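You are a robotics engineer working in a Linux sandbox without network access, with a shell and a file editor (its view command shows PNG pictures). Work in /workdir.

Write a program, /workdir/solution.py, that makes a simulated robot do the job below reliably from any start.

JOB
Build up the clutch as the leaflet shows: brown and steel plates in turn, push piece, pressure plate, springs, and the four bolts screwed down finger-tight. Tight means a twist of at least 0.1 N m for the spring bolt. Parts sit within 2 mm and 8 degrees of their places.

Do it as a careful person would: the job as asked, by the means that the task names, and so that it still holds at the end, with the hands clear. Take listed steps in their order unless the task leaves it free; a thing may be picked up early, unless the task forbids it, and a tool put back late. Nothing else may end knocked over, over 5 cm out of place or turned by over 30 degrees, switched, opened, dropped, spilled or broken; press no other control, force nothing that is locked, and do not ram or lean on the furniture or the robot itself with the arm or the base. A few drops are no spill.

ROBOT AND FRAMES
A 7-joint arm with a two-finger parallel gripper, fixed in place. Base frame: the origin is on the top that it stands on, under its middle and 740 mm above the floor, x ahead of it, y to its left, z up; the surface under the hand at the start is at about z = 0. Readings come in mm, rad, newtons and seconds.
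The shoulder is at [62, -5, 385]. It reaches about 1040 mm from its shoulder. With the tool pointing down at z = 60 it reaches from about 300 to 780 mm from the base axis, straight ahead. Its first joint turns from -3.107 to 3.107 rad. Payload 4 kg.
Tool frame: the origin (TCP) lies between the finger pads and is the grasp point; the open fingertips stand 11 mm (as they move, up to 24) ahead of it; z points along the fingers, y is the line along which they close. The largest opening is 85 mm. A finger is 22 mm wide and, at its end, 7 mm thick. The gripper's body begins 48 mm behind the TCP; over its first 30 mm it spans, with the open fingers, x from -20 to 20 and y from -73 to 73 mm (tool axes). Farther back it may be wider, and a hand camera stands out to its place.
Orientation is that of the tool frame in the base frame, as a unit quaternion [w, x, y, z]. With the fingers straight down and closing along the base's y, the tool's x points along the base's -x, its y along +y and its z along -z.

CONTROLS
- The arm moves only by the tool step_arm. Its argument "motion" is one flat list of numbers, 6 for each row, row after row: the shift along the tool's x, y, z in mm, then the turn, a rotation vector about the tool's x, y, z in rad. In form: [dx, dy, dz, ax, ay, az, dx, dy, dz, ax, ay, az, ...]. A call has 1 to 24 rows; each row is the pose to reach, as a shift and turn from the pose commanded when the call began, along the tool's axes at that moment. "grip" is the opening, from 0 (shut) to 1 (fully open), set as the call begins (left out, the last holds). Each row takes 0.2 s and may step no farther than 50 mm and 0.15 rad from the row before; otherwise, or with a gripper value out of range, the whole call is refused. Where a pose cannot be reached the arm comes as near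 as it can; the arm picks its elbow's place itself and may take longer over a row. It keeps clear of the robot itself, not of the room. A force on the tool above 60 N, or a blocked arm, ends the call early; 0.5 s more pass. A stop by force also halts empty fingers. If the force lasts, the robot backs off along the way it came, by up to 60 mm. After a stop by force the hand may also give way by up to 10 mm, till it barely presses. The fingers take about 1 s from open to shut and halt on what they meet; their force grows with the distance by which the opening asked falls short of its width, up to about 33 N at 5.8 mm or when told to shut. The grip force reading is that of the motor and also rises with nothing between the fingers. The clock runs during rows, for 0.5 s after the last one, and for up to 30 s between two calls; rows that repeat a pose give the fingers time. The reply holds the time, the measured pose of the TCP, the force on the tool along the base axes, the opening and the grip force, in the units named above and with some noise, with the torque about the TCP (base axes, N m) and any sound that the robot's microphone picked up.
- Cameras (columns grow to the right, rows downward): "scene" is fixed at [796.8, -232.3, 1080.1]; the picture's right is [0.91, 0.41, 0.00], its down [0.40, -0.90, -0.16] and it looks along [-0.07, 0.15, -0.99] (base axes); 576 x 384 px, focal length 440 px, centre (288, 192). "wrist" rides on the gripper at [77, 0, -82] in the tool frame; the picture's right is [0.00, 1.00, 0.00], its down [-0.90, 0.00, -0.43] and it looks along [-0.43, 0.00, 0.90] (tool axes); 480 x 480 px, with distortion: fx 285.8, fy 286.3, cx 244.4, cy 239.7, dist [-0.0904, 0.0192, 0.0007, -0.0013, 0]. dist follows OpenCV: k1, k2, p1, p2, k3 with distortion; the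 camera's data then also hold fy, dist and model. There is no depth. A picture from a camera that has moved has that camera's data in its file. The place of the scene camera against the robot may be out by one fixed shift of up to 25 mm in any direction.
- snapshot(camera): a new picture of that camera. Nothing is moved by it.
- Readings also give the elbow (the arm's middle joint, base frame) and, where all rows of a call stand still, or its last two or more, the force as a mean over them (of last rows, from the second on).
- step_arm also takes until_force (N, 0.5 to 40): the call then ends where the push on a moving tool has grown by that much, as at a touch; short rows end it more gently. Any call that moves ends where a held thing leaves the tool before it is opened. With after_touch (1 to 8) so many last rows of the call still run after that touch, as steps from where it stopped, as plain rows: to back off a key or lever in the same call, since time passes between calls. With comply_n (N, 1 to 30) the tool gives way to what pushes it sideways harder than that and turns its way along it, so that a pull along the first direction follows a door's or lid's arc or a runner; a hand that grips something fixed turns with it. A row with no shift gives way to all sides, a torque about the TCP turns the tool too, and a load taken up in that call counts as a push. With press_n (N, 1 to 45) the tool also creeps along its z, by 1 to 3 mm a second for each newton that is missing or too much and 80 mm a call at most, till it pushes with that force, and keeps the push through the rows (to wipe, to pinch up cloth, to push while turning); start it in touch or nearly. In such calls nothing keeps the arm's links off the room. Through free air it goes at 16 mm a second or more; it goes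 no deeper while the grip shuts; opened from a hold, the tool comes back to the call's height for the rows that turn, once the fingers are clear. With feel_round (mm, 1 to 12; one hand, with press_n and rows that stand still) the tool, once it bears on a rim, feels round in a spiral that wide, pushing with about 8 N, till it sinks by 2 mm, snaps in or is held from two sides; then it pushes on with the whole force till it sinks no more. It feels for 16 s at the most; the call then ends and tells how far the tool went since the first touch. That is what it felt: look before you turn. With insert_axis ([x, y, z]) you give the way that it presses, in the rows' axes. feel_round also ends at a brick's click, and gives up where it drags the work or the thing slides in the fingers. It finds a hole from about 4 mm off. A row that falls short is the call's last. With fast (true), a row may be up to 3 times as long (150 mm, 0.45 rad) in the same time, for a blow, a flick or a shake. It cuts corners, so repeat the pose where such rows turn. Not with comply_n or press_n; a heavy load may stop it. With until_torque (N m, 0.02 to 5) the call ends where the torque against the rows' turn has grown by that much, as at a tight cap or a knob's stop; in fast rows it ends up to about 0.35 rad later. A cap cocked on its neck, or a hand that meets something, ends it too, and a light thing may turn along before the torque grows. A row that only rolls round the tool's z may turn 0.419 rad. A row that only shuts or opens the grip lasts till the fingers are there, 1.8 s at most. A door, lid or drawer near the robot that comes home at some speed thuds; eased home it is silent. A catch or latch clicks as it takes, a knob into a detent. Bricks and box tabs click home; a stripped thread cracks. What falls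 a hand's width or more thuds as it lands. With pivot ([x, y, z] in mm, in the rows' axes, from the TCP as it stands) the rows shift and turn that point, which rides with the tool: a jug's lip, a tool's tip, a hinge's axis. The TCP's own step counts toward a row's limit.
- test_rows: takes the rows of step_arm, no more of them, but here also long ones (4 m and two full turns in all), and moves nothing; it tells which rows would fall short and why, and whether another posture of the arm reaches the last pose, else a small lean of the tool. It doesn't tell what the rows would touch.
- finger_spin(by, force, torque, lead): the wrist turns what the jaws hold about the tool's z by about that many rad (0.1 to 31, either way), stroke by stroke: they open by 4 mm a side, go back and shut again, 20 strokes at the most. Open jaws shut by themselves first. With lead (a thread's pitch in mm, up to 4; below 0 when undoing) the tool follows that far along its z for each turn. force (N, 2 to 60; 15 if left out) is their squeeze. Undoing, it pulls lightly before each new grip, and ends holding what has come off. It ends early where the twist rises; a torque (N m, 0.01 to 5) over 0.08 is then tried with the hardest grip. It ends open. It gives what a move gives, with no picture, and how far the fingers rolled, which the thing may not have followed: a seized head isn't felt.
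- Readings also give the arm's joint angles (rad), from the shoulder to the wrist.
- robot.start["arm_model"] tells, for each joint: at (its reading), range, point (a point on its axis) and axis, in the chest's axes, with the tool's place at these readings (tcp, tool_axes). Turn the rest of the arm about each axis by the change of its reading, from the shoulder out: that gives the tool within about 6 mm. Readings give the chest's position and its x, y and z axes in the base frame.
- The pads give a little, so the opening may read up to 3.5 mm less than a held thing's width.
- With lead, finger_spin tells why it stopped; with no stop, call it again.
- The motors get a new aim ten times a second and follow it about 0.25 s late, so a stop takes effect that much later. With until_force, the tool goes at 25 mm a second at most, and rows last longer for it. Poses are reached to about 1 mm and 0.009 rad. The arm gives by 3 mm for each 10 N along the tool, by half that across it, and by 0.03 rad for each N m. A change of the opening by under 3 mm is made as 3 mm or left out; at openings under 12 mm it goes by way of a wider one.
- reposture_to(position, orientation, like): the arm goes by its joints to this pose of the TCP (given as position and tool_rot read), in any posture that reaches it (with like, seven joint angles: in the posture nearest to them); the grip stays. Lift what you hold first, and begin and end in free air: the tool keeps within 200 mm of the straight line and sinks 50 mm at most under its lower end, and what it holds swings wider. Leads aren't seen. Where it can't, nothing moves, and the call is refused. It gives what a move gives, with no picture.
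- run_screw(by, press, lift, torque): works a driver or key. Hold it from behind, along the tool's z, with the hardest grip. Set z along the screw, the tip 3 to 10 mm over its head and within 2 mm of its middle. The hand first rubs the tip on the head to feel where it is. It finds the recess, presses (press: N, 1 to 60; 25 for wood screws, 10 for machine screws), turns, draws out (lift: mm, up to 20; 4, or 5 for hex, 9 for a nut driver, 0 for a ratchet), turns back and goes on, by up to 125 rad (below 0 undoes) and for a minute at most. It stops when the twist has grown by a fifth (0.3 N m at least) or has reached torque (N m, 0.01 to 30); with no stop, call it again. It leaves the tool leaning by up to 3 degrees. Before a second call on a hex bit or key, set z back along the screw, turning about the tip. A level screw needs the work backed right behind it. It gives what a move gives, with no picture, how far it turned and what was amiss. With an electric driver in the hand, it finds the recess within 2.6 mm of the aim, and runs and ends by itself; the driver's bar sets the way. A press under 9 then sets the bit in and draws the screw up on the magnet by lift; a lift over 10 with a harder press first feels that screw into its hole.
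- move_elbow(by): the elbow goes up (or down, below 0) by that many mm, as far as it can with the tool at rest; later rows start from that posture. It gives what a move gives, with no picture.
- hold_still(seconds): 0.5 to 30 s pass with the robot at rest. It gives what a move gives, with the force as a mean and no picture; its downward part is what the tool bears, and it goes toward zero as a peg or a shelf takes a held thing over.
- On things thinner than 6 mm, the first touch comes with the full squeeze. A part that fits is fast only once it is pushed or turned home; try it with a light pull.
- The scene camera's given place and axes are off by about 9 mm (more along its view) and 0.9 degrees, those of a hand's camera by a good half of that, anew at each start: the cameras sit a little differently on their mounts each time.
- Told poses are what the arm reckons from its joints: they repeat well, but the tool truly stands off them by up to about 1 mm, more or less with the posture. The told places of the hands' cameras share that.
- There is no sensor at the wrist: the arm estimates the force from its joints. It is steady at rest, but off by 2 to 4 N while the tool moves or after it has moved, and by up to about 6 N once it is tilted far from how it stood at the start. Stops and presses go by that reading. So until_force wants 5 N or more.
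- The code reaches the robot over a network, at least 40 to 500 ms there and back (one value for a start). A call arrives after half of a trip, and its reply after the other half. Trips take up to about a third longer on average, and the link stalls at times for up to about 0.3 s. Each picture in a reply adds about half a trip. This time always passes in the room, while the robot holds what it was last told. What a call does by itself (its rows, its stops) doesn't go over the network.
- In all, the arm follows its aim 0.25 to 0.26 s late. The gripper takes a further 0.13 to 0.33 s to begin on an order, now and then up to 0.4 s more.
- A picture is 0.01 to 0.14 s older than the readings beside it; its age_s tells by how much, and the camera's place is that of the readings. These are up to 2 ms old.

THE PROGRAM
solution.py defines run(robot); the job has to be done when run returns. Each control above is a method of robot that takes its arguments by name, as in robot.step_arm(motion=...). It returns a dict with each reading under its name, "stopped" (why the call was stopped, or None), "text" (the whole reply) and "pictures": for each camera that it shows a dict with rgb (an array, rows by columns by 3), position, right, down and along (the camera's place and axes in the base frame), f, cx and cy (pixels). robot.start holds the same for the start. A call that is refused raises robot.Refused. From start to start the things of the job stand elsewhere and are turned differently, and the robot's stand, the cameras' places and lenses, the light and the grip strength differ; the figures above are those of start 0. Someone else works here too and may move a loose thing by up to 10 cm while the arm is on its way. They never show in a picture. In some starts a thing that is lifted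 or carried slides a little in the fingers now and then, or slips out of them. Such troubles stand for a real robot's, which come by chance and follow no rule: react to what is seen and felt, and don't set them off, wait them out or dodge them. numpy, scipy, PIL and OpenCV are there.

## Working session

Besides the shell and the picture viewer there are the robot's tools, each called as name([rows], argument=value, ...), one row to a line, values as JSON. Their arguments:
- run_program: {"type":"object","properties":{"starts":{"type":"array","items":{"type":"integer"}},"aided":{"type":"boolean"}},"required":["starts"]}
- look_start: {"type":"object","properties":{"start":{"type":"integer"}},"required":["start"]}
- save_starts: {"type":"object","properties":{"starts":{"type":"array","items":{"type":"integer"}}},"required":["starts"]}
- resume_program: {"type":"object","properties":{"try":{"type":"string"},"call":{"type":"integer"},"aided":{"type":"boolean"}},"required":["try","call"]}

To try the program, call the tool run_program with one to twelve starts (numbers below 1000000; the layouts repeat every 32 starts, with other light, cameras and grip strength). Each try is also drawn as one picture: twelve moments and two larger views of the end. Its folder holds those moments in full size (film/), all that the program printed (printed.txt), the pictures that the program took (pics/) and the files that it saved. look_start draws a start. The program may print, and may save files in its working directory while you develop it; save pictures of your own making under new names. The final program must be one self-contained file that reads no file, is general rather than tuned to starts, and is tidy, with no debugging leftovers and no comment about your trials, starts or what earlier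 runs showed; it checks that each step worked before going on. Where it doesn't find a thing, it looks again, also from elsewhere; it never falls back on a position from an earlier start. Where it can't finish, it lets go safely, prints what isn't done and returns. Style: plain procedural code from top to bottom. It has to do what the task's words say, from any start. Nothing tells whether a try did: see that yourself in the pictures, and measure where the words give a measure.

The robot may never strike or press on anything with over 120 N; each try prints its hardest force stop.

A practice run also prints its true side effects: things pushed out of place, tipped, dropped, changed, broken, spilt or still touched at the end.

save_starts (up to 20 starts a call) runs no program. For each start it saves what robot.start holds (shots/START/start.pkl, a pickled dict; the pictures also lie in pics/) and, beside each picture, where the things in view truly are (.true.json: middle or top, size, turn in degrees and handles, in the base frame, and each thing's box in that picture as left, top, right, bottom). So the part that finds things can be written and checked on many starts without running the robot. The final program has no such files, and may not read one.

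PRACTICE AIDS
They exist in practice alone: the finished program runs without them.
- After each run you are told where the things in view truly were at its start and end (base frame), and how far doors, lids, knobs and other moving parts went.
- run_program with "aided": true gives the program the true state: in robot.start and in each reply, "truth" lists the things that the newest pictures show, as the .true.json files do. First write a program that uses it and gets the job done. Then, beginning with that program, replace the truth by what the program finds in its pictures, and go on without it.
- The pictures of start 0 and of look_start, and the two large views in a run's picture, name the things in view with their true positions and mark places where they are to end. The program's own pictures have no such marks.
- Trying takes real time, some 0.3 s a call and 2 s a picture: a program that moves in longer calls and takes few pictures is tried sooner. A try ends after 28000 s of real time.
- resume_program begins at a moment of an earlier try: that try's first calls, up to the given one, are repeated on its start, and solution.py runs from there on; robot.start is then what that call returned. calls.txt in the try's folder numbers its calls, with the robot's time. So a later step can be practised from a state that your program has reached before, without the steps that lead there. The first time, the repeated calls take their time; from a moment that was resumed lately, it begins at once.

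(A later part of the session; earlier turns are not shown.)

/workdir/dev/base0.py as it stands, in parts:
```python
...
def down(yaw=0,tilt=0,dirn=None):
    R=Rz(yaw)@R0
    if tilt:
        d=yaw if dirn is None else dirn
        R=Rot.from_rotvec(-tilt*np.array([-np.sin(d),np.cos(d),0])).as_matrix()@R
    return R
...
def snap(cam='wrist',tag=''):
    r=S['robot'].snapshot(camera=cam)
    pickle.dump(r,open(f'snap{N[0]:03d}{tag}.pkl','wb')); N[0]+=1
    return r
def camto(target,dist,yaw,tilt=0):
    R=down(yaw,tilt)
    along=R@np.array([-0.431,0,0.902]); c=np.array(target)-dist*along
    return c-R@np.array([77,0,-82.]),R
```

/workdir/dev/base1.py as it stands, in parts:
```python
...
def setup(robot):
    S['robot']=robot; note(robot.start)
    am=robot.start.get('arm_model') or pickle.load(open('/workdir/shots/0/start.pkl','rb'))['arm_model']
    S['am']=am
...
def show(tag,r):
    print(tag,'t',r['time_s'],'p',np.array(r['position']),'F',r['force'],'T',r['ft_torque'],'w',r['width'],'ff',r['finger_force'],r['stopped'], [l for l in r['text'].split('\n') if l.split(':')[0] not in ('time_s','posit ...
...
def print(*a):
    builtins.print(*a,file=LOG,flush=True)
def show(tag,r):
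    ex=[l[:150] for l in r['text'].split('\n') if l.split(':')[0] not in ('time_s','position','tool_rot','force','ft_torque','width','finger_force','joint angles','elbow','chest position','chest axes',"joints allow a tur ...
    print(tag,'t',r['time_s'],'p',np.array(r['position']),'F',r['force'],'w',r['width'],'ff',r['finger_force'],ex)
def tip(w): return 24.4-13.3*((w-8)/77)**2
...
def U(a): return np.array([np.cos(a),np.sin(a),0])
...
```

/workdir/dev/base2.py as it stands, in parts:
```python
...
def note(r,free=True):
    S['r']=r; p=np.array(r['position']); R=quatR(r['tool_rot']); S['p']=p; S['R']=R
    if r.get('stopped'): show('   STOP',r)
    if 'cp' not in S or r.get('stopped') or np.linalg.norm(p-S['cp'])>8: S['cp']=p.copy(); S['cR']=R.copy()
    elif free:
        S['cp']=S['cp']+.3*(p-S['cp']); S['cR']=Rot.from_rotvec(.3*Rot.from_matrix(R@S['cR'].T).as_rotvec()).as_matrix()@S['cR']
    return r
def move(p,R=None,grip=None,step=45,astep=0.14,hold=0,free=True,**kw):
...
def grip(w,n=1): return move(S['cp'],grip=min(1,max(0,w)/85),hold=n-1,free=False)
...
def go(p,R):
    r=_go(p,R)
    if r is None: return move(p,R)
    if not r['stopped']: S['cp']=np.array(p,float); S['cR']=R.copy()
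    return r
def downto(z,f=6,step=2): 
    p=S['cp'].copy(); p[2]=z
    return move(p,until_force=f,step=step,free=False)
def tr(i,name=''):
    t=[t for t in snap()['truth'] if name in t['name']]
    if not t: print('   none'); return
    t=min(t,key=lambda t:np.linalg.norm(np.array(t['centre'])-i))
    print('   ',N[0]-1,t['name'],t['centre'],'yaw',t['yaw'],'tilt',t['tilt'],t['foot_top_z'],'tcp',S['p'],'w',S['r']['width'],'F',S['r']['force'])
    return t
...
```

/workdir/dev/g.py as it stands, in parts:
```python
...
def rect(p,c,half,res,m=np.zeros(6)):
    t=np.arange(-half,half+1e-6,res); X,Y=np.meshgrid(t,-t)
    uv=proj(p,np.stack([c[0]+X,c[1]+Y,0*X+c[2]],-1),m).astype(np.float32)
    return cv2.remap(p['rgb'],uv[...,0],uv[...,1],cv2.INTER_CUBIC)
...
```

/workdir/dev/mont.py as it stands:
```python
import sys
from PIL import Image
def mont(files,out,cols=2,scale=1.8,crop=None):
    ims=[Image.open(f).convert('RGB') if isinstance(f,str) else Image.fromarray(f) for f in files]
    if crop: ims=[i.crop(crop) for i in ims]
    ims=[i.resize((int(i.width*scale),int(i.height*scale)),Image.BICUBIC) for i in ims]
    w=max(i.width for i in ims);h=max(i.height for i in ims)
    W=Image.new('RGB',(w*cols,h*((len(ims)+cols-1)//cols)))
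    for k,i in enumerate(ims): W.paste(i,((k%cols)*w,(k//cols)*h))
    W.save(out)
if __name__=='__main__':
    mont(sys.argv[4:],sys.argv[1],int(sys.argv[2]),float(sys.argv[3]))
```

```bash
cd /workdir; cat solution.py; cat runs/009_start3/log.txt | head -80; ls runs/009_start3/pics | head -50
```

```text
exec(open('/workdir/dev/base2.py').read())
B=np.array([650,110,0.]); D=np.radians
def overview():
    p,R=camto(B+[0,0,60],170,np.pi,-0.44); move(S['cp']+[0,0,50]); go(p+[0,0,30],R); snap(tag='top')
def ring(C,ang,kind,w,rm,flip,tilt,tgt,depth):
    C=np.array(C,float); ang=D(ang); tgt=D(tgt); top=25 if kind=='friction' else 24
    R=down(ang+flip*np.pi/2,-D(tilt))
    low=tip(w)*np.cos(D(tilt))+11*np.sin(D(tilt))
    corner=R@[-11,0,tip(w)] if tilt else R@[0,0,tip(w)]
    g=C+rm*U(ang)-corner*[1,1,0]+[0,0,22-depth+low]
    print('== ring',C,kind,'tilt',tilt,'depth',depth,'R z',R[:,2])
    go(g+[0,0,110],R); move(g+[0,0,35],R,grip=(w+7)/85); snap(tag='hover'); move(g+[0,0,14]); downto(g[2],8,4)
    show('grip',grip(0,2)); move(g+[0,0,125],step=25); tr(C+[0,0,140],kind)
    Q=Rz(tgt-ang); g2=B+Q@(g-C); g2[2]=72.7+low
    move(g2+[0,0,45],Q@R,step=30); tr(B+[0,0,120],kind)
    move(g2+[0,0,8],Q@R,step=15); downto(g2[2],6,2); tr(B+[0,0,80],kind)
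    grip(w+5,3); move(S['cp']+[0,0,50],step=20); 
    r=snap('scene'); print([(t['centre'],t['yaw'],t['tilt']) for t in r['truth'] if abs(t['centre'][0]-650)<20 and abs(t['centre'][1]-110)<20])
    overview()
def run(robot):
    setup(robot); note(robot.start)
    c=robot.start['pictures']['scene']; print(c['position'],c['along'])
    go([560,0,250],down(np.pi))
    ring([470,-38,0],90,'friction',21,51,1,0,90,7)
    ring([830,-38,0],82,'steel',18,44.5,1,15,90,7)
    ring([470,118,0],73,'friction',21,51,1,0,90,3)
    ring([980,-38,0],96,'steel',18,44.5,1,42,90,8)
    ring([320,-38,0],104,'friction',21,51,1,0,180,7)
    ring([980,118,0],-85,'steel',16,45.5,-1,42,-75,8)
    ring([320,118,0],87,'friction',21,51,1,0,90,7)
[ 708.7 -196.6 1088.3] [-0.03  0.13 -0.99]
go t 7.7 [560   0 250] err [ 0.2 -0.3 -0.2] [ 0.  0. -2.] q [-0.02  0.6  -0.02  1.55  0.02  0.99 -0.01] dq 0.02 None
== ring [470. -38.   0.] friction tilt 0 depth 7 R z [ 0.  0. -1.]
go t 10.0 [470.    13.   149.02] err [ 0.1  -0.2  -0.02] [ 0.  0. -2.] q [ 0.03  0.62 -0.    1.97  0.    0.55 -0.03] dq 0.0 None
grip t 16.4 p [470.   13.2  39.5] F [-0.8, -1.0, -0.4] w 21.2 ff 35.8 []
    1 friction plate [469.0, -38.0, 148.0] yaw 0.0 tilt 0 [146.0, 150.0] tcp [469.2  13.1 164.1] w 21.2 F [0.2, 0.1, -1.5]
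    2 friction plate [650.0, 110.0, 126.0] yaw 0.0 tilt 0 [124.0, 129.0] tcp [650.  161.6 142. ] w 21.2 F [-0.1, 0.5, 0.7]
    3 friction plate [650.0, 110.0, 81.0] yaw 0.0 tilt 0 [79.0, 83.0] tcp [649.9 160.6  96.5] w 21.2 F [-0.2, 1.4, -0.4]
[([650.0, 109.0, 48.0], 0.0, 0)]
go t 33.4 [616.24 110.   152.96] err [ 0.26 -0.4  -0.06] [-2.39 -1.46  1.51] q [ 0.26  0.72  0.01  1.88  0.72  0.15 -0.95] dq 0.02 None
== ring [830. -38.   0.] steel tilt 15 depth 7 R z [ 0.26 -0.04 -0.97]
go t 38.0 [840.52   5.46 151.2 ] err [-0.42 -0.16 -0.6 ] [-3.64 -1.33 -2.15] q [ 0.02  1.23  0.01  0.59  0.04  1.06 -0.18] dq 0.01 None
   STOP t 42.4 p [841.1   5.6  47.4] F [0.2, 0.6, -0.1] w 26.0 ff 0.0 ["stopped in row 4: the force on the tool changed by as much as was asked; the commanded pose now lies on the row's line, as far along as the tool got"]
grip t 44.1 p [840.1   5.1  47.4] F [1.3, -1.0, 0.0] w 14.5 ff 35.4 []
    7 steel clutch plate [830.0, -39.0, 142.0] yaw 7.0 tilt 0 [141.0, 144.0] tcp [840.    4.5 166.2] w 14.5 F [0.5, 1.3, -1.7]
    8 steel clutch plate [650.0, 109.0, 120.0] yaw 15.0 tilt 0 [118.0, 122.0] tcp [654.  153.2 145.2] w 14.5 F [1.3, -1.1, -2.1]
    9 steel clutch plate [650.0, 110.0, 75.0] yaw 15.0 tilt 0 [73.0, 76.0] tcp [654.3 154.   98.9] w 14.5 F [0.9, 0.4, -0.4]
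[([650.0, 109.0, 48.0], 0.0, 0), ([650.0, 109.0, 69.0], 15.0, 0)]
go t 60.0 [616.24 110.   152.96] err [0.46 0.5  0.04] [-5.42  2.45 -3.26] q [ 0.26  0.72  0.01  1.88  0.7   0.16 -0.93] dq 0.04 None
== ring [470. 118.   0.] friction tilt 0 depth 3 R z [ 0.  0. -1.]
go t 63.3 [484.91 166.77 153.02] err [-0.01 -0.27 -0.02] [-2.57 -3.66 -0.38] q [ 0.37  0.68 -0.01  1.81  0.01  0.65 -0.68] dq 0.01 None
grip t 69.4 p [483.7 165.4  43.9] F [-0.1, -0.4, 4.0] w 21.2 ff 36.0 []
    13 friction plate [470.0, 118.0, 148.0] yaw 28.0 tilt 0 [146.0, 149.0] tcp [485.1 166.5 168.2] w 21.2 F [-0.5, -1.0, -0.3]
    14 friction plate [650.0, 110.0, 122.0] yaw 45.0 tilt 0 [120.0, 123.0] tcp [650.2 161.  141.6] w 21.2 F [-0.1, -0.5, -0.1]
    15 friction plate [650.0, 110.0, 77.0] yaw 45.0 tilt 0 [75.0, 79.0] tcp [649.9 161.2  97. ] w 21.2 F [0.4, 1.0, -1.4]
[([650.0, 109.0, 48.0], 0.0, 0), ([650.0, 109.0, 69.0], 15.0, 0), ([650.0, 111.0, 72.0], 45.0, 0)]
go t 85.8 [616.24 110.   152.96] err [0.16 0.   0.44] [-1.51 -1.46 -2.39] q [ 0.27  0.72  0.03  1.88  0.69  0.15 -0.92] dq 0.06 None
== ring [980. -38.   0.] steel tilt 42 depth 8 R z [ 0.67  0.07 -0.74]
go t 90.6 [967.39   5.42 149.33] err [0.41 0.08 0.07] [-0.47  2.12  2.26] q [-0.03  1.32 -0.02  0.6  -0.16  0.5   0.25] dq 0.02 None
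grip t 96.8 p [968.2   3.6  40.1] F [1.5, -0.6, 1.2] w 14.5 ff 35.6 []
    19 steel clutch plate [979.0, -38.0, 147.0] yaw 21.0 tilt 0 [145.0, 148.0] tcp [967.    5.8 163.4] w 14.5 F [0.7, 2.1, -2.7]
    20 steel clutch plate [650.0, 111.0, 125.0] yaw 15.0 tilt 0 [124.0, 127.0] tcp [642.  155.  142.5] w 14.5 F [1.7, 1.0, -2.4]
    21 steel clutch plate [650.0, 111.0, 81.0] yaw 15.0 tilt 0 [80.0, 83.0] tcp [642.3 155.7  98.4] w 14.5 F [0.8, 2.0, 1.5]
[([650.0, 109.0, 48.0], 0.0, 0), ([651.0, 109.0, 69.0], 16.0, 0), ([650.0, 111.0, 75.0], 14.0, 0), ([650.0, 111.0, 72.0], 45.0, 0)]
go t 115.4 [616.24 110.   152.96] err [ 0.16 -0.2  -0.26] [3.9  0.49 0.87] q [ 0.26  0.72  0.01  1.88  0.69  0.15 -0.91] dq 0.06 None
== ring [320. -38.   0.] friction tilt 0 depth 7 R z [ 0.  0. -1.]
go t 120.0 [307.66  11.49 149.02] err [-0.16  0.01 -0.12] [-0.24  1.98 -5.81] q [ 0.04  0.44 -0.01  2.48  0.01  0.22  0.19] dq 0.01 None
grip t 126.4 p [307.9  10.9  39.8] F [0.8, -1.0, 4.0] w 21.2 ff 35.3 []
    25 friction plate [320.0, -37.0, 148.0] yaw 14.0 tilt 0 [147.0, 150.0] tcp [307.6  12.  164.8] w 21.2 F [0.5, 0.7, -0.6]
    26 friction plate [649.0, 109.0, 126.0] yaw 90.0 tilt 0 [124.0, 128.0] tcp [599.4 109.4 141.7] w 21.2 F [-0.4, -0.4, -0.7]
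   STOP t 135.6 p [599.2 109.7  99.4] F [0.0, 0.6, 0.2] w 21.2 ff 35.7 ["stopped in row 5: the force on the tool changed by as much as was asked; the commanded pose now lies on the row's line, as far along as the tool got"]
    27 friction plate [649.0, 110.0, 83.0] yaw 90.0 tilt 0 [82.0, 85.0] tcp [599.2 109.7  99.4] w 21.2 F [0.0, 0.6, 0.2]
[([650.0, 109.0, 48.0], 0.0, 0), ([651.0, 109.0, 69.0], 16.0, 0), ([650.0, 110.0, 78.0], 90.0, 0), ([650.0, 111.0, 75.0], 14.0, 0), ([650.0, 111.0, 72.0], 45.0, 0)]
go t 147.6 [616.24 110.   152.96] err [-0.24 -0.2  -0.26] [-3.47 -1.46 -2.82] q [ 0.27  0.72  0.02  1.89  0.7   0.15 -0.93] dq 0.05 None
== ring [980. 118.   0.] steel tilt 42 depth 8 R z [ 0.67  0.06 -0.74]
go t 152.4 [975.94  71.97 149.39] err [-0.24 -0.37  0.21] [ 0.6   4.04 -5.5 ] q [ 0.07  1.36 -0.01  0.5  -0.    0.55  0.01] dq 0.01 None
grip t 158.4 p [975.9  72.2  39.9] F [0.1, 2.5, 0.3] w 16.8 ff 35.6 []
    31 steel clutch plate [980.0, 118.0, 147.0] yaw 36.0 tilt 1 [145.0, 149.0] tcp [975.8  72.2 164.4] w 16.8 F [1.2, 1.4, -2.1]
    32 steel clutch plate [650.0, 110.0, 126.0] yaw 45.0 tilt 1 [124.0, 128.0] tcp [653.8  64.6 143.1] w 16.8 F [1.9, 1.8, -2.7]
   STOP t 167.3 p [653.3  63.8 100.5] F [0.1, -0.7, -3.4] w 16.8 ff 36.0 ["stopped in row 4: the force on the tool changed by as much as was asked; the commanded pose now lies on the row's line, as far along as the tool got"]
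    33 steel clutch plate [649.0, 109.0, 84.0] yaw 45.0 tilt 0 [82.0, 85.0] tcp [653.3  63.8 100.5] w 16.8 F [0.1, -0.7, -3.4]
[([650.0, 109.0, 48.0], 0.0, 0), ([651.0, 109.0, 69.0], 16.0, 0), ([650.0, 110.0, 78.0], 90.0, 0), ([650.0, 111.0, 75.0], 14.0, 0), ([650.0, 111.0, 72.0], 45.0, 0), ([649.0, 109.0, 80.0], 45.0, 0)]
go t 176.5 [616.24 110.   152.96] err [ 0.46 -0.2  -0.36] [ 1.51 -1.46  2.39] q [ 0.27  0.72  0.03  1.89  0.65  0.14 -0.88] dq 0.09 None
== ring [320. 118.   0.] friction tilt 0 depth 7 R z [ 0.  0. -1.]
go t 179.9 [322.67 168.93 149.02] err [-0.57 -0.23  0.28] [-2.05 -1.95  2.37] q [ 0.57  0.5   0.    2.29  0.01  0.35 -0.63] dq 0.01 None
grip t 185.6 p [322.5 169.5  39.3] F [-0.2, 0.2, 0.0] w 21.2 ff 35.2 []
    37 friction plate [320.0, 118.0, 149.0] yaw 42.0 tilt 1 [146.0, 151.0] tcp [322.7 169.  164.4] w 21.2 F [-0.7, -0.3, -1.0]
    38 friction plate [650.0, 110.0, 126.0] yaw 45.0 tilt 0 [124.0, 128.0] tcp [650.1 160.4 141.3] w 21.2 F [-1.8, 0.4, 0.0]
   STOP t 194.3 p [649.5 160.7 105.1] F [-0.5, 0.0, 0.8] w 21.2 ff 36.1 ["stopped in row 4: the force on the tool changed by as much as was asked; the commanded pose now lies on the row's line, as far along as the tool got"]
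    39 friction plate [650.0, 110.0, 77.0] yaw 90.0 tilt 0 [76.0, 79.0] tcp [649.5 160.7 105.1] w 21.2 F [-0.5, 0.0, 0.8]
[([650.0, 109.0, 48.0], 0.0, 0), ([651.0, 109.0, 69.0], 16.0, 0), ([650.0, 110.0, 78.0], 90.0, 0), ([650.0, 111.0, 75.0], 14.0, 0), ([650.0, 111.0, 72.0], 45.0, 0), ([649.0, 109.0, 80.0], 45.0, 0), ([649.0, 110.0, 83.0], 44.0, 0)]
go t 203.1 [616.24 110.   152.96] err [ 0.36 -0.1   0.14] [-0.87  4.4   3.91] q [ 0.24  0.72 -0.01  1.88  0.72  0.16 -0.93] dq 0.03 None
000_scene.json
000_scene.png
000_wrist.json
000_wrist.png
005_wrist.json
005_wrist.png
012_wrist.json
012_wrist.png
014_wrist.json
014_wrist.png
018_wrist.json
018_wrist.png
021_scene.json
021_scene.png
024_wrist.json
024_wrist.png
029_wrist.json
029_wrist.png
035_wrist.json
035_wrist.png
037_wrist.json
037_wrist.png
041_wrist.json
041_wrist.png
044_scene.json
044_scene.png
047_wrist.json
047_wrist.png
051_wrist.json
051_wrist.png
057_wrist.json
057_wrist.png
059_wrist.json
059_wrist.png
063_wrist.json
063_wrist.png
067_scene.json
067_scene.png
071_wrist.json
071_wrist.png
075_wrist.json
075_wrist.png
081_wrist.json
081_wrist.png
083_wrist.json
083_wrist.png
087_wrist.json
087_wrist.png
090_scene.json
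090_scene.png
```

```bash
cd /workdir; cat > /tmp/a.py <<'E'
import sys; sys.path.insert(0,'/workdir/dev')
from g import *
L=lambda n: pickle.load(open(glob.glob(f'runs/009_start3/snap{n:03d}*.pkl')[0],'rb'))['pictures']['wrist']
ims=[L(n)['rgb'] for n in (5,11,8,9)]
mont(ims,'v/a.png',2,1.8)
E
python3 /tmp/a.py
```

```text
(no output)
```

View /workdir/v/a.png

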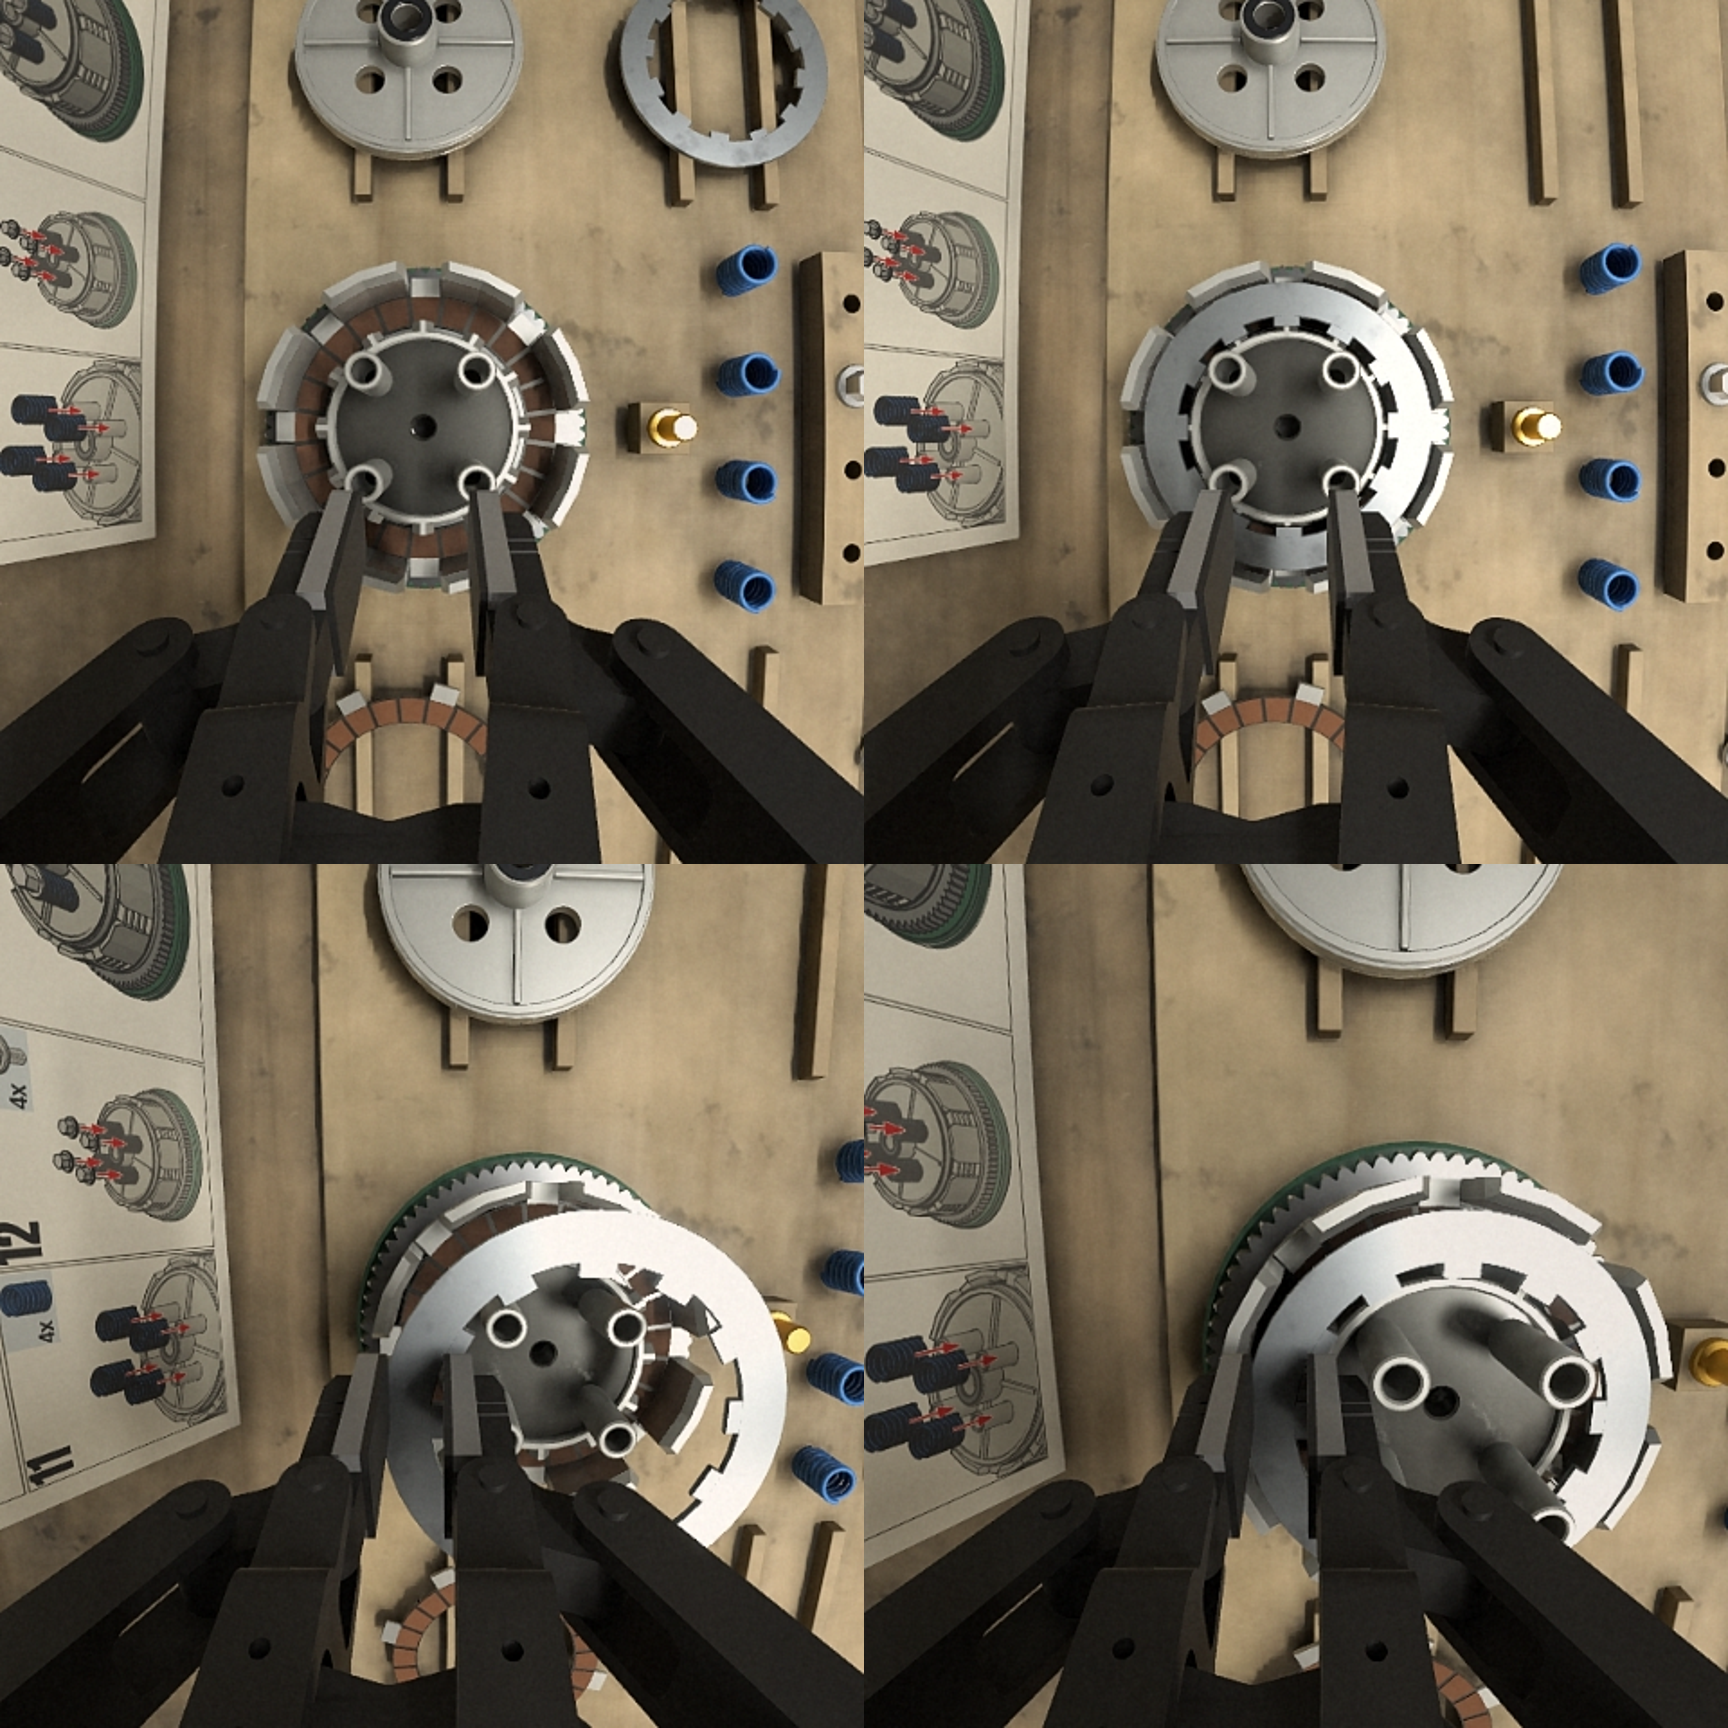

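```bash
cd /workdir; cat > /tmp/a.py <<'E'
import sys; sys.path.insert(0,'/workdir/dev')
from g import *
L=lambda n: pickle.load(open(glob.glob(f'runs/009_start3/snap{n:03d}*.pkl')[0],'rb'))['pictures']['wrist']
ims=[rect(L(5),[650,110,68],70,.16),rect(L(11),[650,110,70],70,.16)]
mont(ims,'v/a.png',2,1)
E
python3 /tmp/a.py
```

```text
(no output)
```

View /workdir/v/a.png

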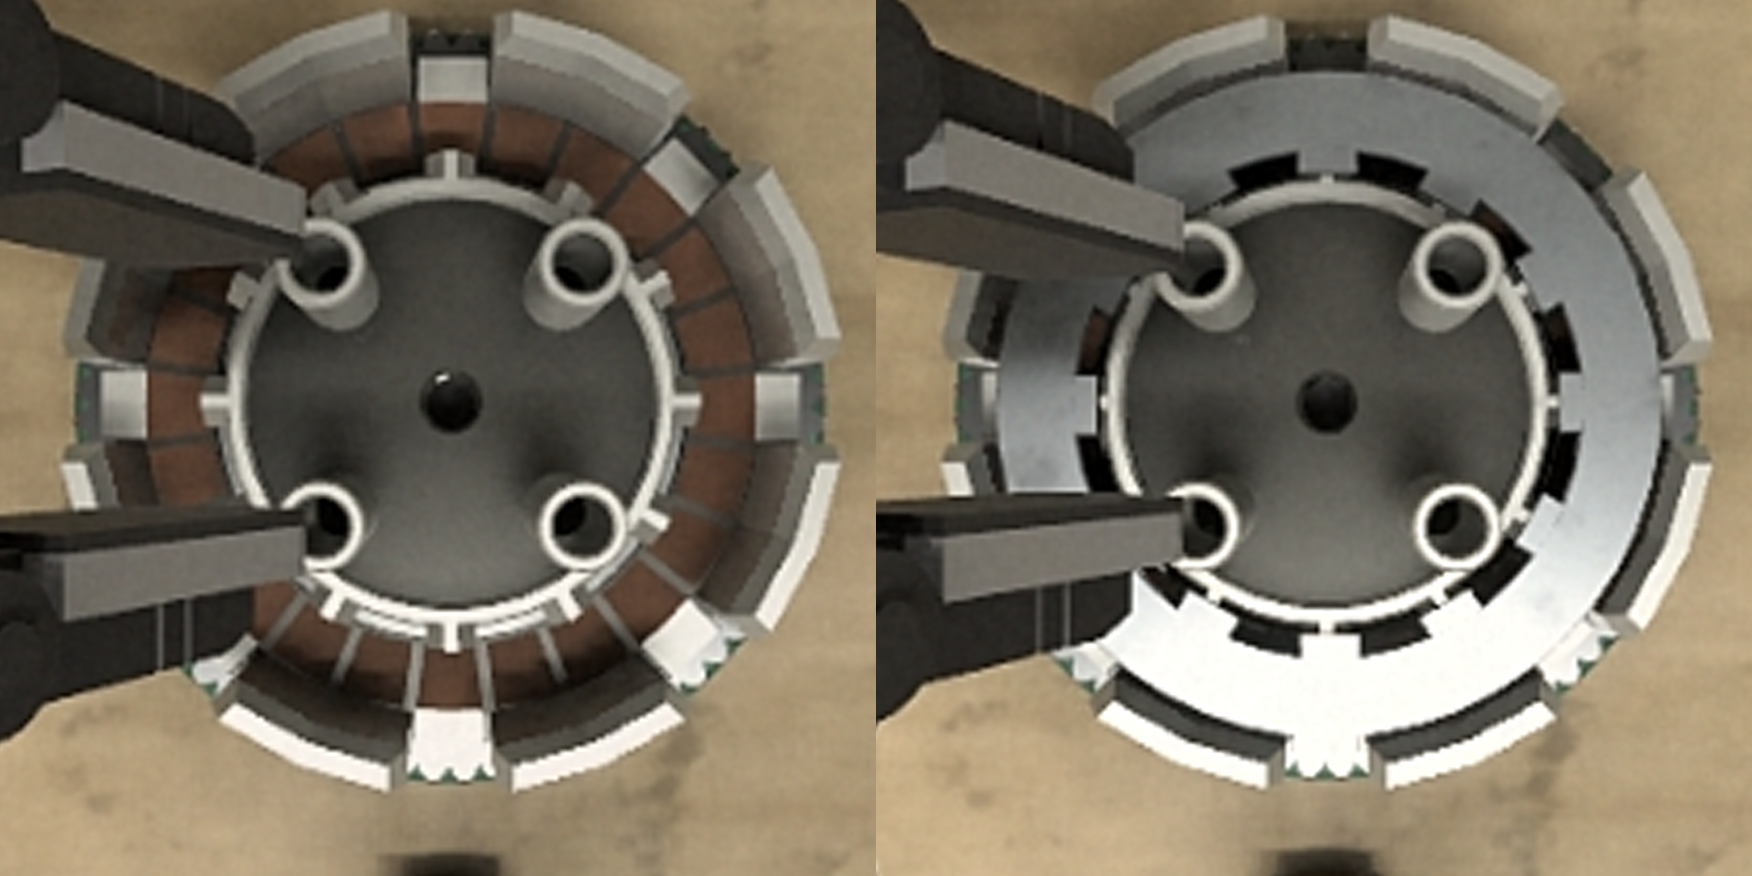

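```bash
cd /workdir; cat > /tmp/a.py <<'E'
import sys; sys.path.insert(0,'/workdir/dev')
from g import *
def L(n):
    r=pickle.load(open(glob.glob(f'runs/009_start3/snap{n:03d}*.pkl')[0],'rb')); return r
ims=[]
for n,c in ((6,[830,-38]),(18,[980,-38]),(30,[980,118]),(7,[830,-38]),(19,[980,-38]),(31,[980,118])):
    r=L(n); t=min([t for t in r['truth'] if 'steel' in t['name']],key=lambda t:np.hypot(t['centre'][0]-c[0],t['centre'][1]-c[1]))
    print(n,t)
    im=rect(r['pictures']['wrist'],np.array(t['centre'])+[0,0,1],70,.25)
    for k in range(12):
        a=np.radians(t['yaw']+30*k); cv2.line(im,(280,280),(int(280+130*np.cos(a)),int(280-130*np.sin(a))),(255,0,0) if k else (0,255,0),1)
    ims.append(im)
mont(ims,'v/a.png',3,1)
E
python3 /tmp/a.py
```

```text
6 {'name': 'steel clutch plate', 'centre': [830.0, -38.0, 23.0], 'size': [107.0, 107.0, 2.0], 'yaw': 7.0, 'tilt': 0, 'foot_top_z': [22.0, 24.0]}
18 {'name': 'steel clutch plate', 'centre': [980.0, -38.0, 23.0], 'size': [107.0, 107.0, 2.0], 'yaw': 21.0, 'tilt': 0, 'foot_top_z': [22.0, 24.0]}
30 {'name': 'steel clutch plate', 'centre': [980.0, 118.0, 23.0], 'size': [107.0, 107.0, 2.0], 'yaw': 35.0, 'tilt': 0, 'foot_top_z': [22.0, 24.0]}
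7 {'name': 'steel clutch plate', 'centre': [830.0, -39.0, 142.0], 'size': [107.0, 107.0, 2.0], 'yaw': 7.0, 'tilt': 0, 'foot_top_z': [141.0, 144.0]}
19 {'name': 'steel clutch plate', 'centre': [979.0, -38.0, 147.0], 'size': [107.0, 107.0, 2.0], 'yaw': 21.0, 'tilt': 0, 'foot_top_z': [145.0, 148.0]}
31 {'name': 'steel clutch plate', 'centre': [980.0, 118.0, 147.0], 'size': [107.0, 107.0, 2.0], 'yaw': 36.0, 'tilt': 1, 'foot_top_z': [145.0, 149.0]}
```

View /workdir/v/a.png

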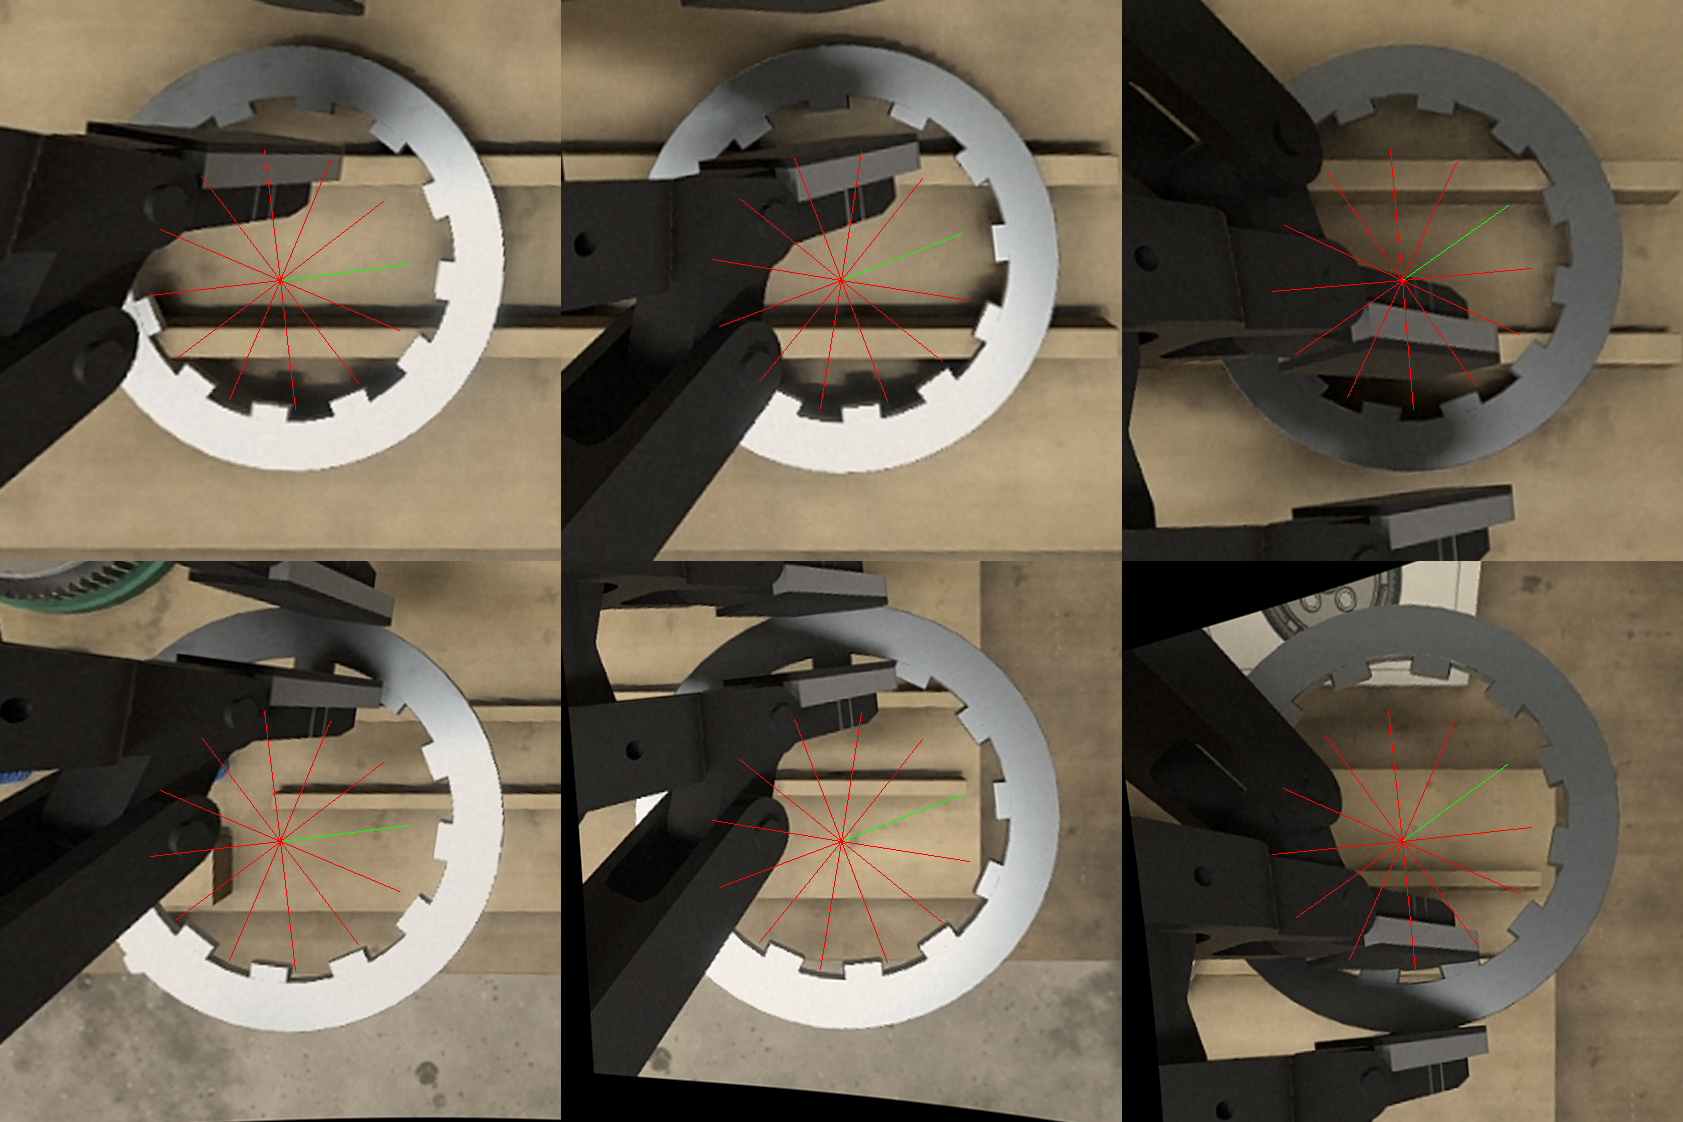

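```bash
cd /workdir; python3 - <<'E'
import json,glob
for f in sorted(glob.glob('shots/3/pics/*.true.json')):
    d=json.load(open(f)); 
    for t in (d if isinstance(d,list) else d.get('things',d)): print(f[-22:],t)
E
sed -n 1,5p runs/009_start3/calls.txt; tail -3 runs/009_start3/calls.txt
```

```text
cs/000_scene.true.json {'name': 'friction plate', 'centre': [470.0, -38.0, 24.0], 'size': [123.0, 123.0, 3.0], 'yaw': 0.0, 'tilt': 0, 'foot_top_z': [22.0, 25.0], 'box': [181, 141, 232, 191]}
cs/000_scene.true.json {'name': 'steel clutch plate', 'centre': [830.0, -38.0, 23.0], 'size': [107.0, 107.0, 2.0], 'yaw': 7.0, 'tilt': 0, 'foot_top_z': [22.0, 24.0], 'box': [330, 176, 375, 220]}
cs/000_scene.true.json {'name': 'friction plate', 'centre': [320.0, -38.0, 24.0], 'size': [123.0, 123.0, 3.0], 'yaw': 14.0, 'tilt': 0, 'foot_top_z': [22.0, 25.0], 'box': [121, 128, 172, 178]}
cs/000_scene.true.json {'name': 'steel clutch plate', 'centre': [980.0, -38.0, 23.0], 'size': [107.0, 107.0, 2.0], 'yaw': 21.0, 'tilt': 0, 'foot_top_z': [22.0, 24.0], 'box': [392, 189, 437, 234]}
cs/000_scene.true.json {'name': 'friction plate', 'centre': [470.0, 118.0, 24.0], 'size': [123.0, 123.0, 3.0], 'yaw': 28.0, 'tilt': 0, 'foot_top_z': [22.0, 25.0], 'box': [197, 82, 247, 129]}
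cs/000_scene.true.json {'name': 'steel clutch plate', 'centre': [980.0, 118.0, 23.0], 'size': [107.0, 107.0, 2.0], 'yaw': 35.0, 'tilt': 0, 'foot_top_z': [22.0, 24.0], 'box': [404, 128, 448, 171]}
cs/000_scene.true.json {'name': 'friction plate', 'centre': [320.0, 118.0, 24.0], 'size': [123.0, 123.0, 3.0], 'yaw': 42.0, 'tilt': 0, 'foot_top_z': [22.0, 25.0], 'box': [139, 69, 188, 116]}
cs/000_scene.true.json {'name': 'brass push piece', 'centre': [650.0, 0.0, 31.0], 'size': [18.0, 18.0, 35.0], 'yaw': 0.0, 'tilt': 0, 'foot_top_z': [13.0, 48.0], 'box': [279, 162, 287, 170]}
cs/000_scene.true.json {'name': 'pressure plate', 'centre': [830.0, 118.0, 34.0], 'size': [108.0, 108.0, 24.0], 'yaw': 0.0, 'tilt': 0, 'foot_top_z': [22.0, 46.0], 'box': [343, 114, 388, 158]}
cs/000_scene.true.json {'name': 'clutch spring', 'centre': [575.0, -42.0, 25.0], 'size': [20.0, 20.0, 25.0], 'yaw': 0.0, 'tilt': 0, 'foot_top_z': [12.0, 37.0], 'box': [244, 172, 253, 181]}
cs/000_scene.true.json {'name': 'clutch spring', 'centre': [625.0, -42.0, 25.0], 'size': [20.0, 20.0, 25.0], 'yaw': 50.0, 'tilt': 0, 'foot_top_z': [12.0, 37.0], 'box': [265, 177, 273, 186]}
cs/000_scene.true.json {'name': 'clutch spring', 'centre': [675.0, -42.0, 25.0], 'size': [20.0, 20.0, 25.0], 'yaw': 100.0, 'tilt': 0, 'foot_top_z': [12.0, 37.0], 'box': [285, 181, 293, 190]}
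cs/000_scene.true.json {'name': 'clutch spring', 'centre': [725.0, -42.0, 25.0], 'size': [20.0, 20.0, 25.0], 'yaw': 150.0, 'tilt': 0, 'foot_top_z': [12.0, 37.0], 'box': [305, 186, 314, 195]}
cs/000_scene.true.json {'name': 'spring bolt', 'centre': [696.0, -138.0, 13.0], 'size': [21.0, 21.0, 25.0], 'yaw': 61.0, 'tilt': 0, 'foot_top_z': [0.0, 25.0], 'box': [285, 223, 293, 231]}
cs/000_scene.true.json {'name': 'spring bolt', 'centre': [478.0, -127.0, 13.0], 'size': [21.0, 21.0, 25.0], 'yaw': -120.0, 'tilt': 0, 'foot_top_z': [0.0, 25.0], 'box': [197, 198, 206, 207]}
cs/000_scene.true.json {'name': 'spring bolt', 'centre': [670.0, -95.0, 27.0], 'size': [21.0, 21.0, 25.0], 'yaw': 0.0, 'tilt': 0, 'foot_top_z': [14.0, 39.0], 'box': [278, 202, 287, 211]}
cs/000_wrist.true.json {'name': 'friction plate', 'centre': [470.0, -38.0, 24.0], 'size': [123.0, 123.0, 3.0], 'yaw': 0.0, 'tilt': 0, 'foot_top_z': [22.0, 25.0], 'box': [350, 109, 442, 204]}
cs/000_wrist.true.json {'name': 'steel clutch plate', 'centre': [830.0, -38.0, 23.0], 'size': [107.0, 107.0, 2.0], 'yaw': 7.0, 'tilt': 0, 'foot_top_z': [22.0, 24.0], 'box': [324, 341, 347, 374]}
cs/000_wrist.true.json {'name': 'friction plate', 'centre': [320.0, -38.0, 24.0], 'size': [123.0, 123.0, 3.0], 'yaw': 14.0, 'tilt': 0, 'foot_top_z': [22.0, 25.0], 'box': [365, -10, 477, 91]}
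cs/000_wrist.true.json {'name': 'steel clutch plate', 'centre': [980.0, -38.0, 23.0], 'size': [107.0, 107.0, 2.0], 'yaw': 21.0, 'tilt': 0, 'foot_top_z': [22.0, 24.0], 'box': [314, 387, 362, 420]}
cs/000_wrist.true.json {'name': 'friction plate', 'centre': [470.0, 118.0, 24.0], 'size': [123.0, 123.0, 3.0], 'yaw': 28.0, 'tilt': 0, 'foot_top_z': [22.0, 25.0], 'box': [457, 120, 496, 204]}
cs/000_wrist.true.json {'name': 'steel clutch plate', 'centre': [980.0, 118.0, 23.0], 'size': [107.0, 107.0, 2.0], 'yaw': 35.0, 'tilt': 0, 'foot_top_z': [22.0, 24.0]}
cs/000_wrist.true.json {'name': 'friction plate', 'centre': [320.0, 118.0, 24.0], 'size': [123.0, 123.0, 3.0], 'yaw': 42.0, 'tilt': 0, 'foot_top_z': [22.0, 25.0]}
cs/000_wrist.true.json {'name': 'brass push piece', 'centre': [650.0, 0.0, 31.0], 'size': [18.0, 18.0, 35.0], 'yaw': 0.0, 'tilt': 0, 'foot_top_z': [13.0, 48.0], 'box': [391, 270, 406, 285]}
cs/000_wrist.true.json {'name': 'pressure plate', 'centre': [830.0, 118.0, 34.0], 'size': [108.0, 108.0, 24.0], 'yaw': 0.0, 'tilt': 0, 'foot_top_z': [22.0, 46.0], 'box': [404, 329, 460, 373]}
cs/000_wrist.true.json {'name': 'clutch spring', 'centre': [575.0, -42.0, 25.0], 'size': [20.0, 20.0, 25.0], 'yaw': 0.0, 'tilt': 0, 'foot_top_z': [12.0, 37.0], 'box': [371, 222, 390, 240]}
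cs/000_wrist.true.json {'name': 'clutch spring', 'centre': [625.0, -42.0, 25.0], 'size': [20.0, 20.0, 25.0], 'yaw': 50.0, 'tilt': 0, 'foot_top_z': [12.0, 37.0], 'box': [365, 252, 382, 269]}
cs/000_wrist.true.json {'name': 'clutch spring', 'centre': [675.0, -42.0, 25.0], 'size': [20.0, 20.0, 25.0], 'yaw': 100.0, 'tilt': 0, 'foot_top_z': [12.0, 37.0], 'box': [360, 278, 376, 296]}
cs/000_wrist.true.json {'name': 'clutch spring', 'centre': [725.0, -42.0, 25.0], 'size': [20.0, 20.0, 25.0], 'yaw': 150.0, 'tilt': 0, 'foot_top_z': [12.0, 37.0]}
cs/000_wrist.true.json {'name': 'spring bolt', 'centre': [696.0, -138.0, 13.0], 'size': [21.0, 21.0, 25.0], 'yaw': 61.0, 'tilt': 0, 'foot_top_z': [0.0, 25.0], 'box': [301, 287, 313, 302]}
cs/000_wrist.true.json {'name': 'spring bolt', 'centre': [478.0, -127.0, 13.0], 'size': [21.0, 21.0, 25.0], 'yaw': -120.0, 'tilt': 0, 'foot_top_z': [0.0, 25.0], 'box': [322, 155, 338, 170]}
cs/000_wrist.true.json {'name': 'spring bolt', 'centre': [670.0, -95.0, 27.0], 'size': [21.0, 21.0, 25.0], 'yaw': 0.0, 'tilt': 0, 'foot_top_z': [14.0, 39.0], 'box': [330, 281, 343, 292]}
1 7.7 s reposture_to
2 10.0 s reposture_to
3 11.6 s step_arm
4 11.9 s snapshot
5 13.0 s step_arm
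132 199.3 s step_arm
133 203.1 s reposture_to
134 203.4 s snapshot
```

```bash
cd /workdir; cat > solution.py <<'E'
exec(open('/workdir/dev/base2.py').read())
B=np.array([650,110,0.]); D=np.radians
def overview():
    p,R=camto(B+[0,0,60],170,np.pi,-0.2); move(S['cp']+[0,0,50]); go(p+[0,0,30],R); snap(tag='top')
def inb():
    r=snap('wrist'); print(N[0]-1,[(t['name'][:5],t['centre'],t['yaw'],t['tilt']) for t in r['truth'] if abs(t['centre'][0]-650)<30 and abs(t['centre'][1]-110)<30])
def ring(C,ang,kind,w,rm,flip,tilt,tgt,depth):
    C=np.array(C,float); ang=D(ang); tgt=D(tgt); top=25 if kind=='friction' else 24
    R=down(ang+flip*np.pi/2,-D(tilt))
    low=tip(w)*np.cos(D(tilt))+11*np.sin(D(tilt))
    corner=R@[-11,0,tip(w)] if tilt else R@[0,0,tip(w)]
    g=C+rm*U(ang)-corner*[1,1,0]+[0,0,22-depth+low]
    print('== ring',C,kind,'tilt',tilt,'depth',depth,'R z',R[:,2])
    go(g+[0,0,110],R); move(g+[0,0,14],R,grip=(w+7)/85); downto(g[2],9,4)
    show('grip',grip(0,2)); move(g+[0,0,125],step=25)
    Q=Rz(tgt-ang); g2=B+Q@(g-C); g2[2]=72.7+low
    move(g2+[0,0,45],Q@R,step=30)
    move(g2+[0,0,8],Q@R,step=15); downto(g2[2],6,2); tr(B+[0,0,80],kind)
    grip(w+5,3); move(S['cp']+[0,0,50],step=20); inb()
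def run(robot):
    setup(robot); note(robot.start)
    go([560,0,250],down(np.pi))
    ring([470,-38,0],90,'friction',21,51,1,0,90,5)
    ring([830,-38,0],97,'steel',17,45,1,15,90,6)
    ring([470,118,0],73,'friction',21,51,1,0,90,5)
    ring([980,-38,0],81,'steel',17,45,1,42,90,8)
    ring([320,-38,0],104,'friction',21,51,1,0,90,5)
    ring([980,118,0],-85,'steel',17,45,-1,42,-90,8)
    ring([320,118,0],87,'friction',21,51,1,0,90,5)
    overview()
    print('== push')
    R=down(np.pi); g=np.array([650,0,40+24.4])
    go(g+[0,0,60],R); move(g+[0,0,12],grip=20/85); snap(tag='hover'); downto(g[2],9,4); show('grip',grip(0,2))
    move(g+[0,0,110],step=25); tr(g,'push'); g2=B+[0,0,g[2]+51]
    move(g2+[0,0,50]); tr(g2,'push'); move(g2+[0,0,20]); tr(g2,'push'); show('down',downto(g2[2]-3,6,2)); tr(g2,'push')
    grip(16,3); move(S['cp']+[0,0,50],step=20); inb()
    overview()
    print('== pressure')
    g=np.array([830,118,37+23.8]); R=down(np.pi)
    go(g+[0,0,60],R); move(g+[0,0,14],grip=34/85); snap(tag='hover'); downto(g[2],9,4); show('grip',grip(0,2))
    move(g+[0,0,110],step=25); tr(g,'pressure'); g2=B+[0,0,g[2]+42]
    move(g2+[0,0,60]); tr(g2,'pressure'); move(g2+[0,0,38]); tr(g2,'pressure'); show('down',downto(g2[2]-3,6,2)); tr(g2,'pressure')
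    grip(30,3); move(S['cp']+[0,0,50],step=20); inb()
    overview()
E
```

```text
(no output)
```

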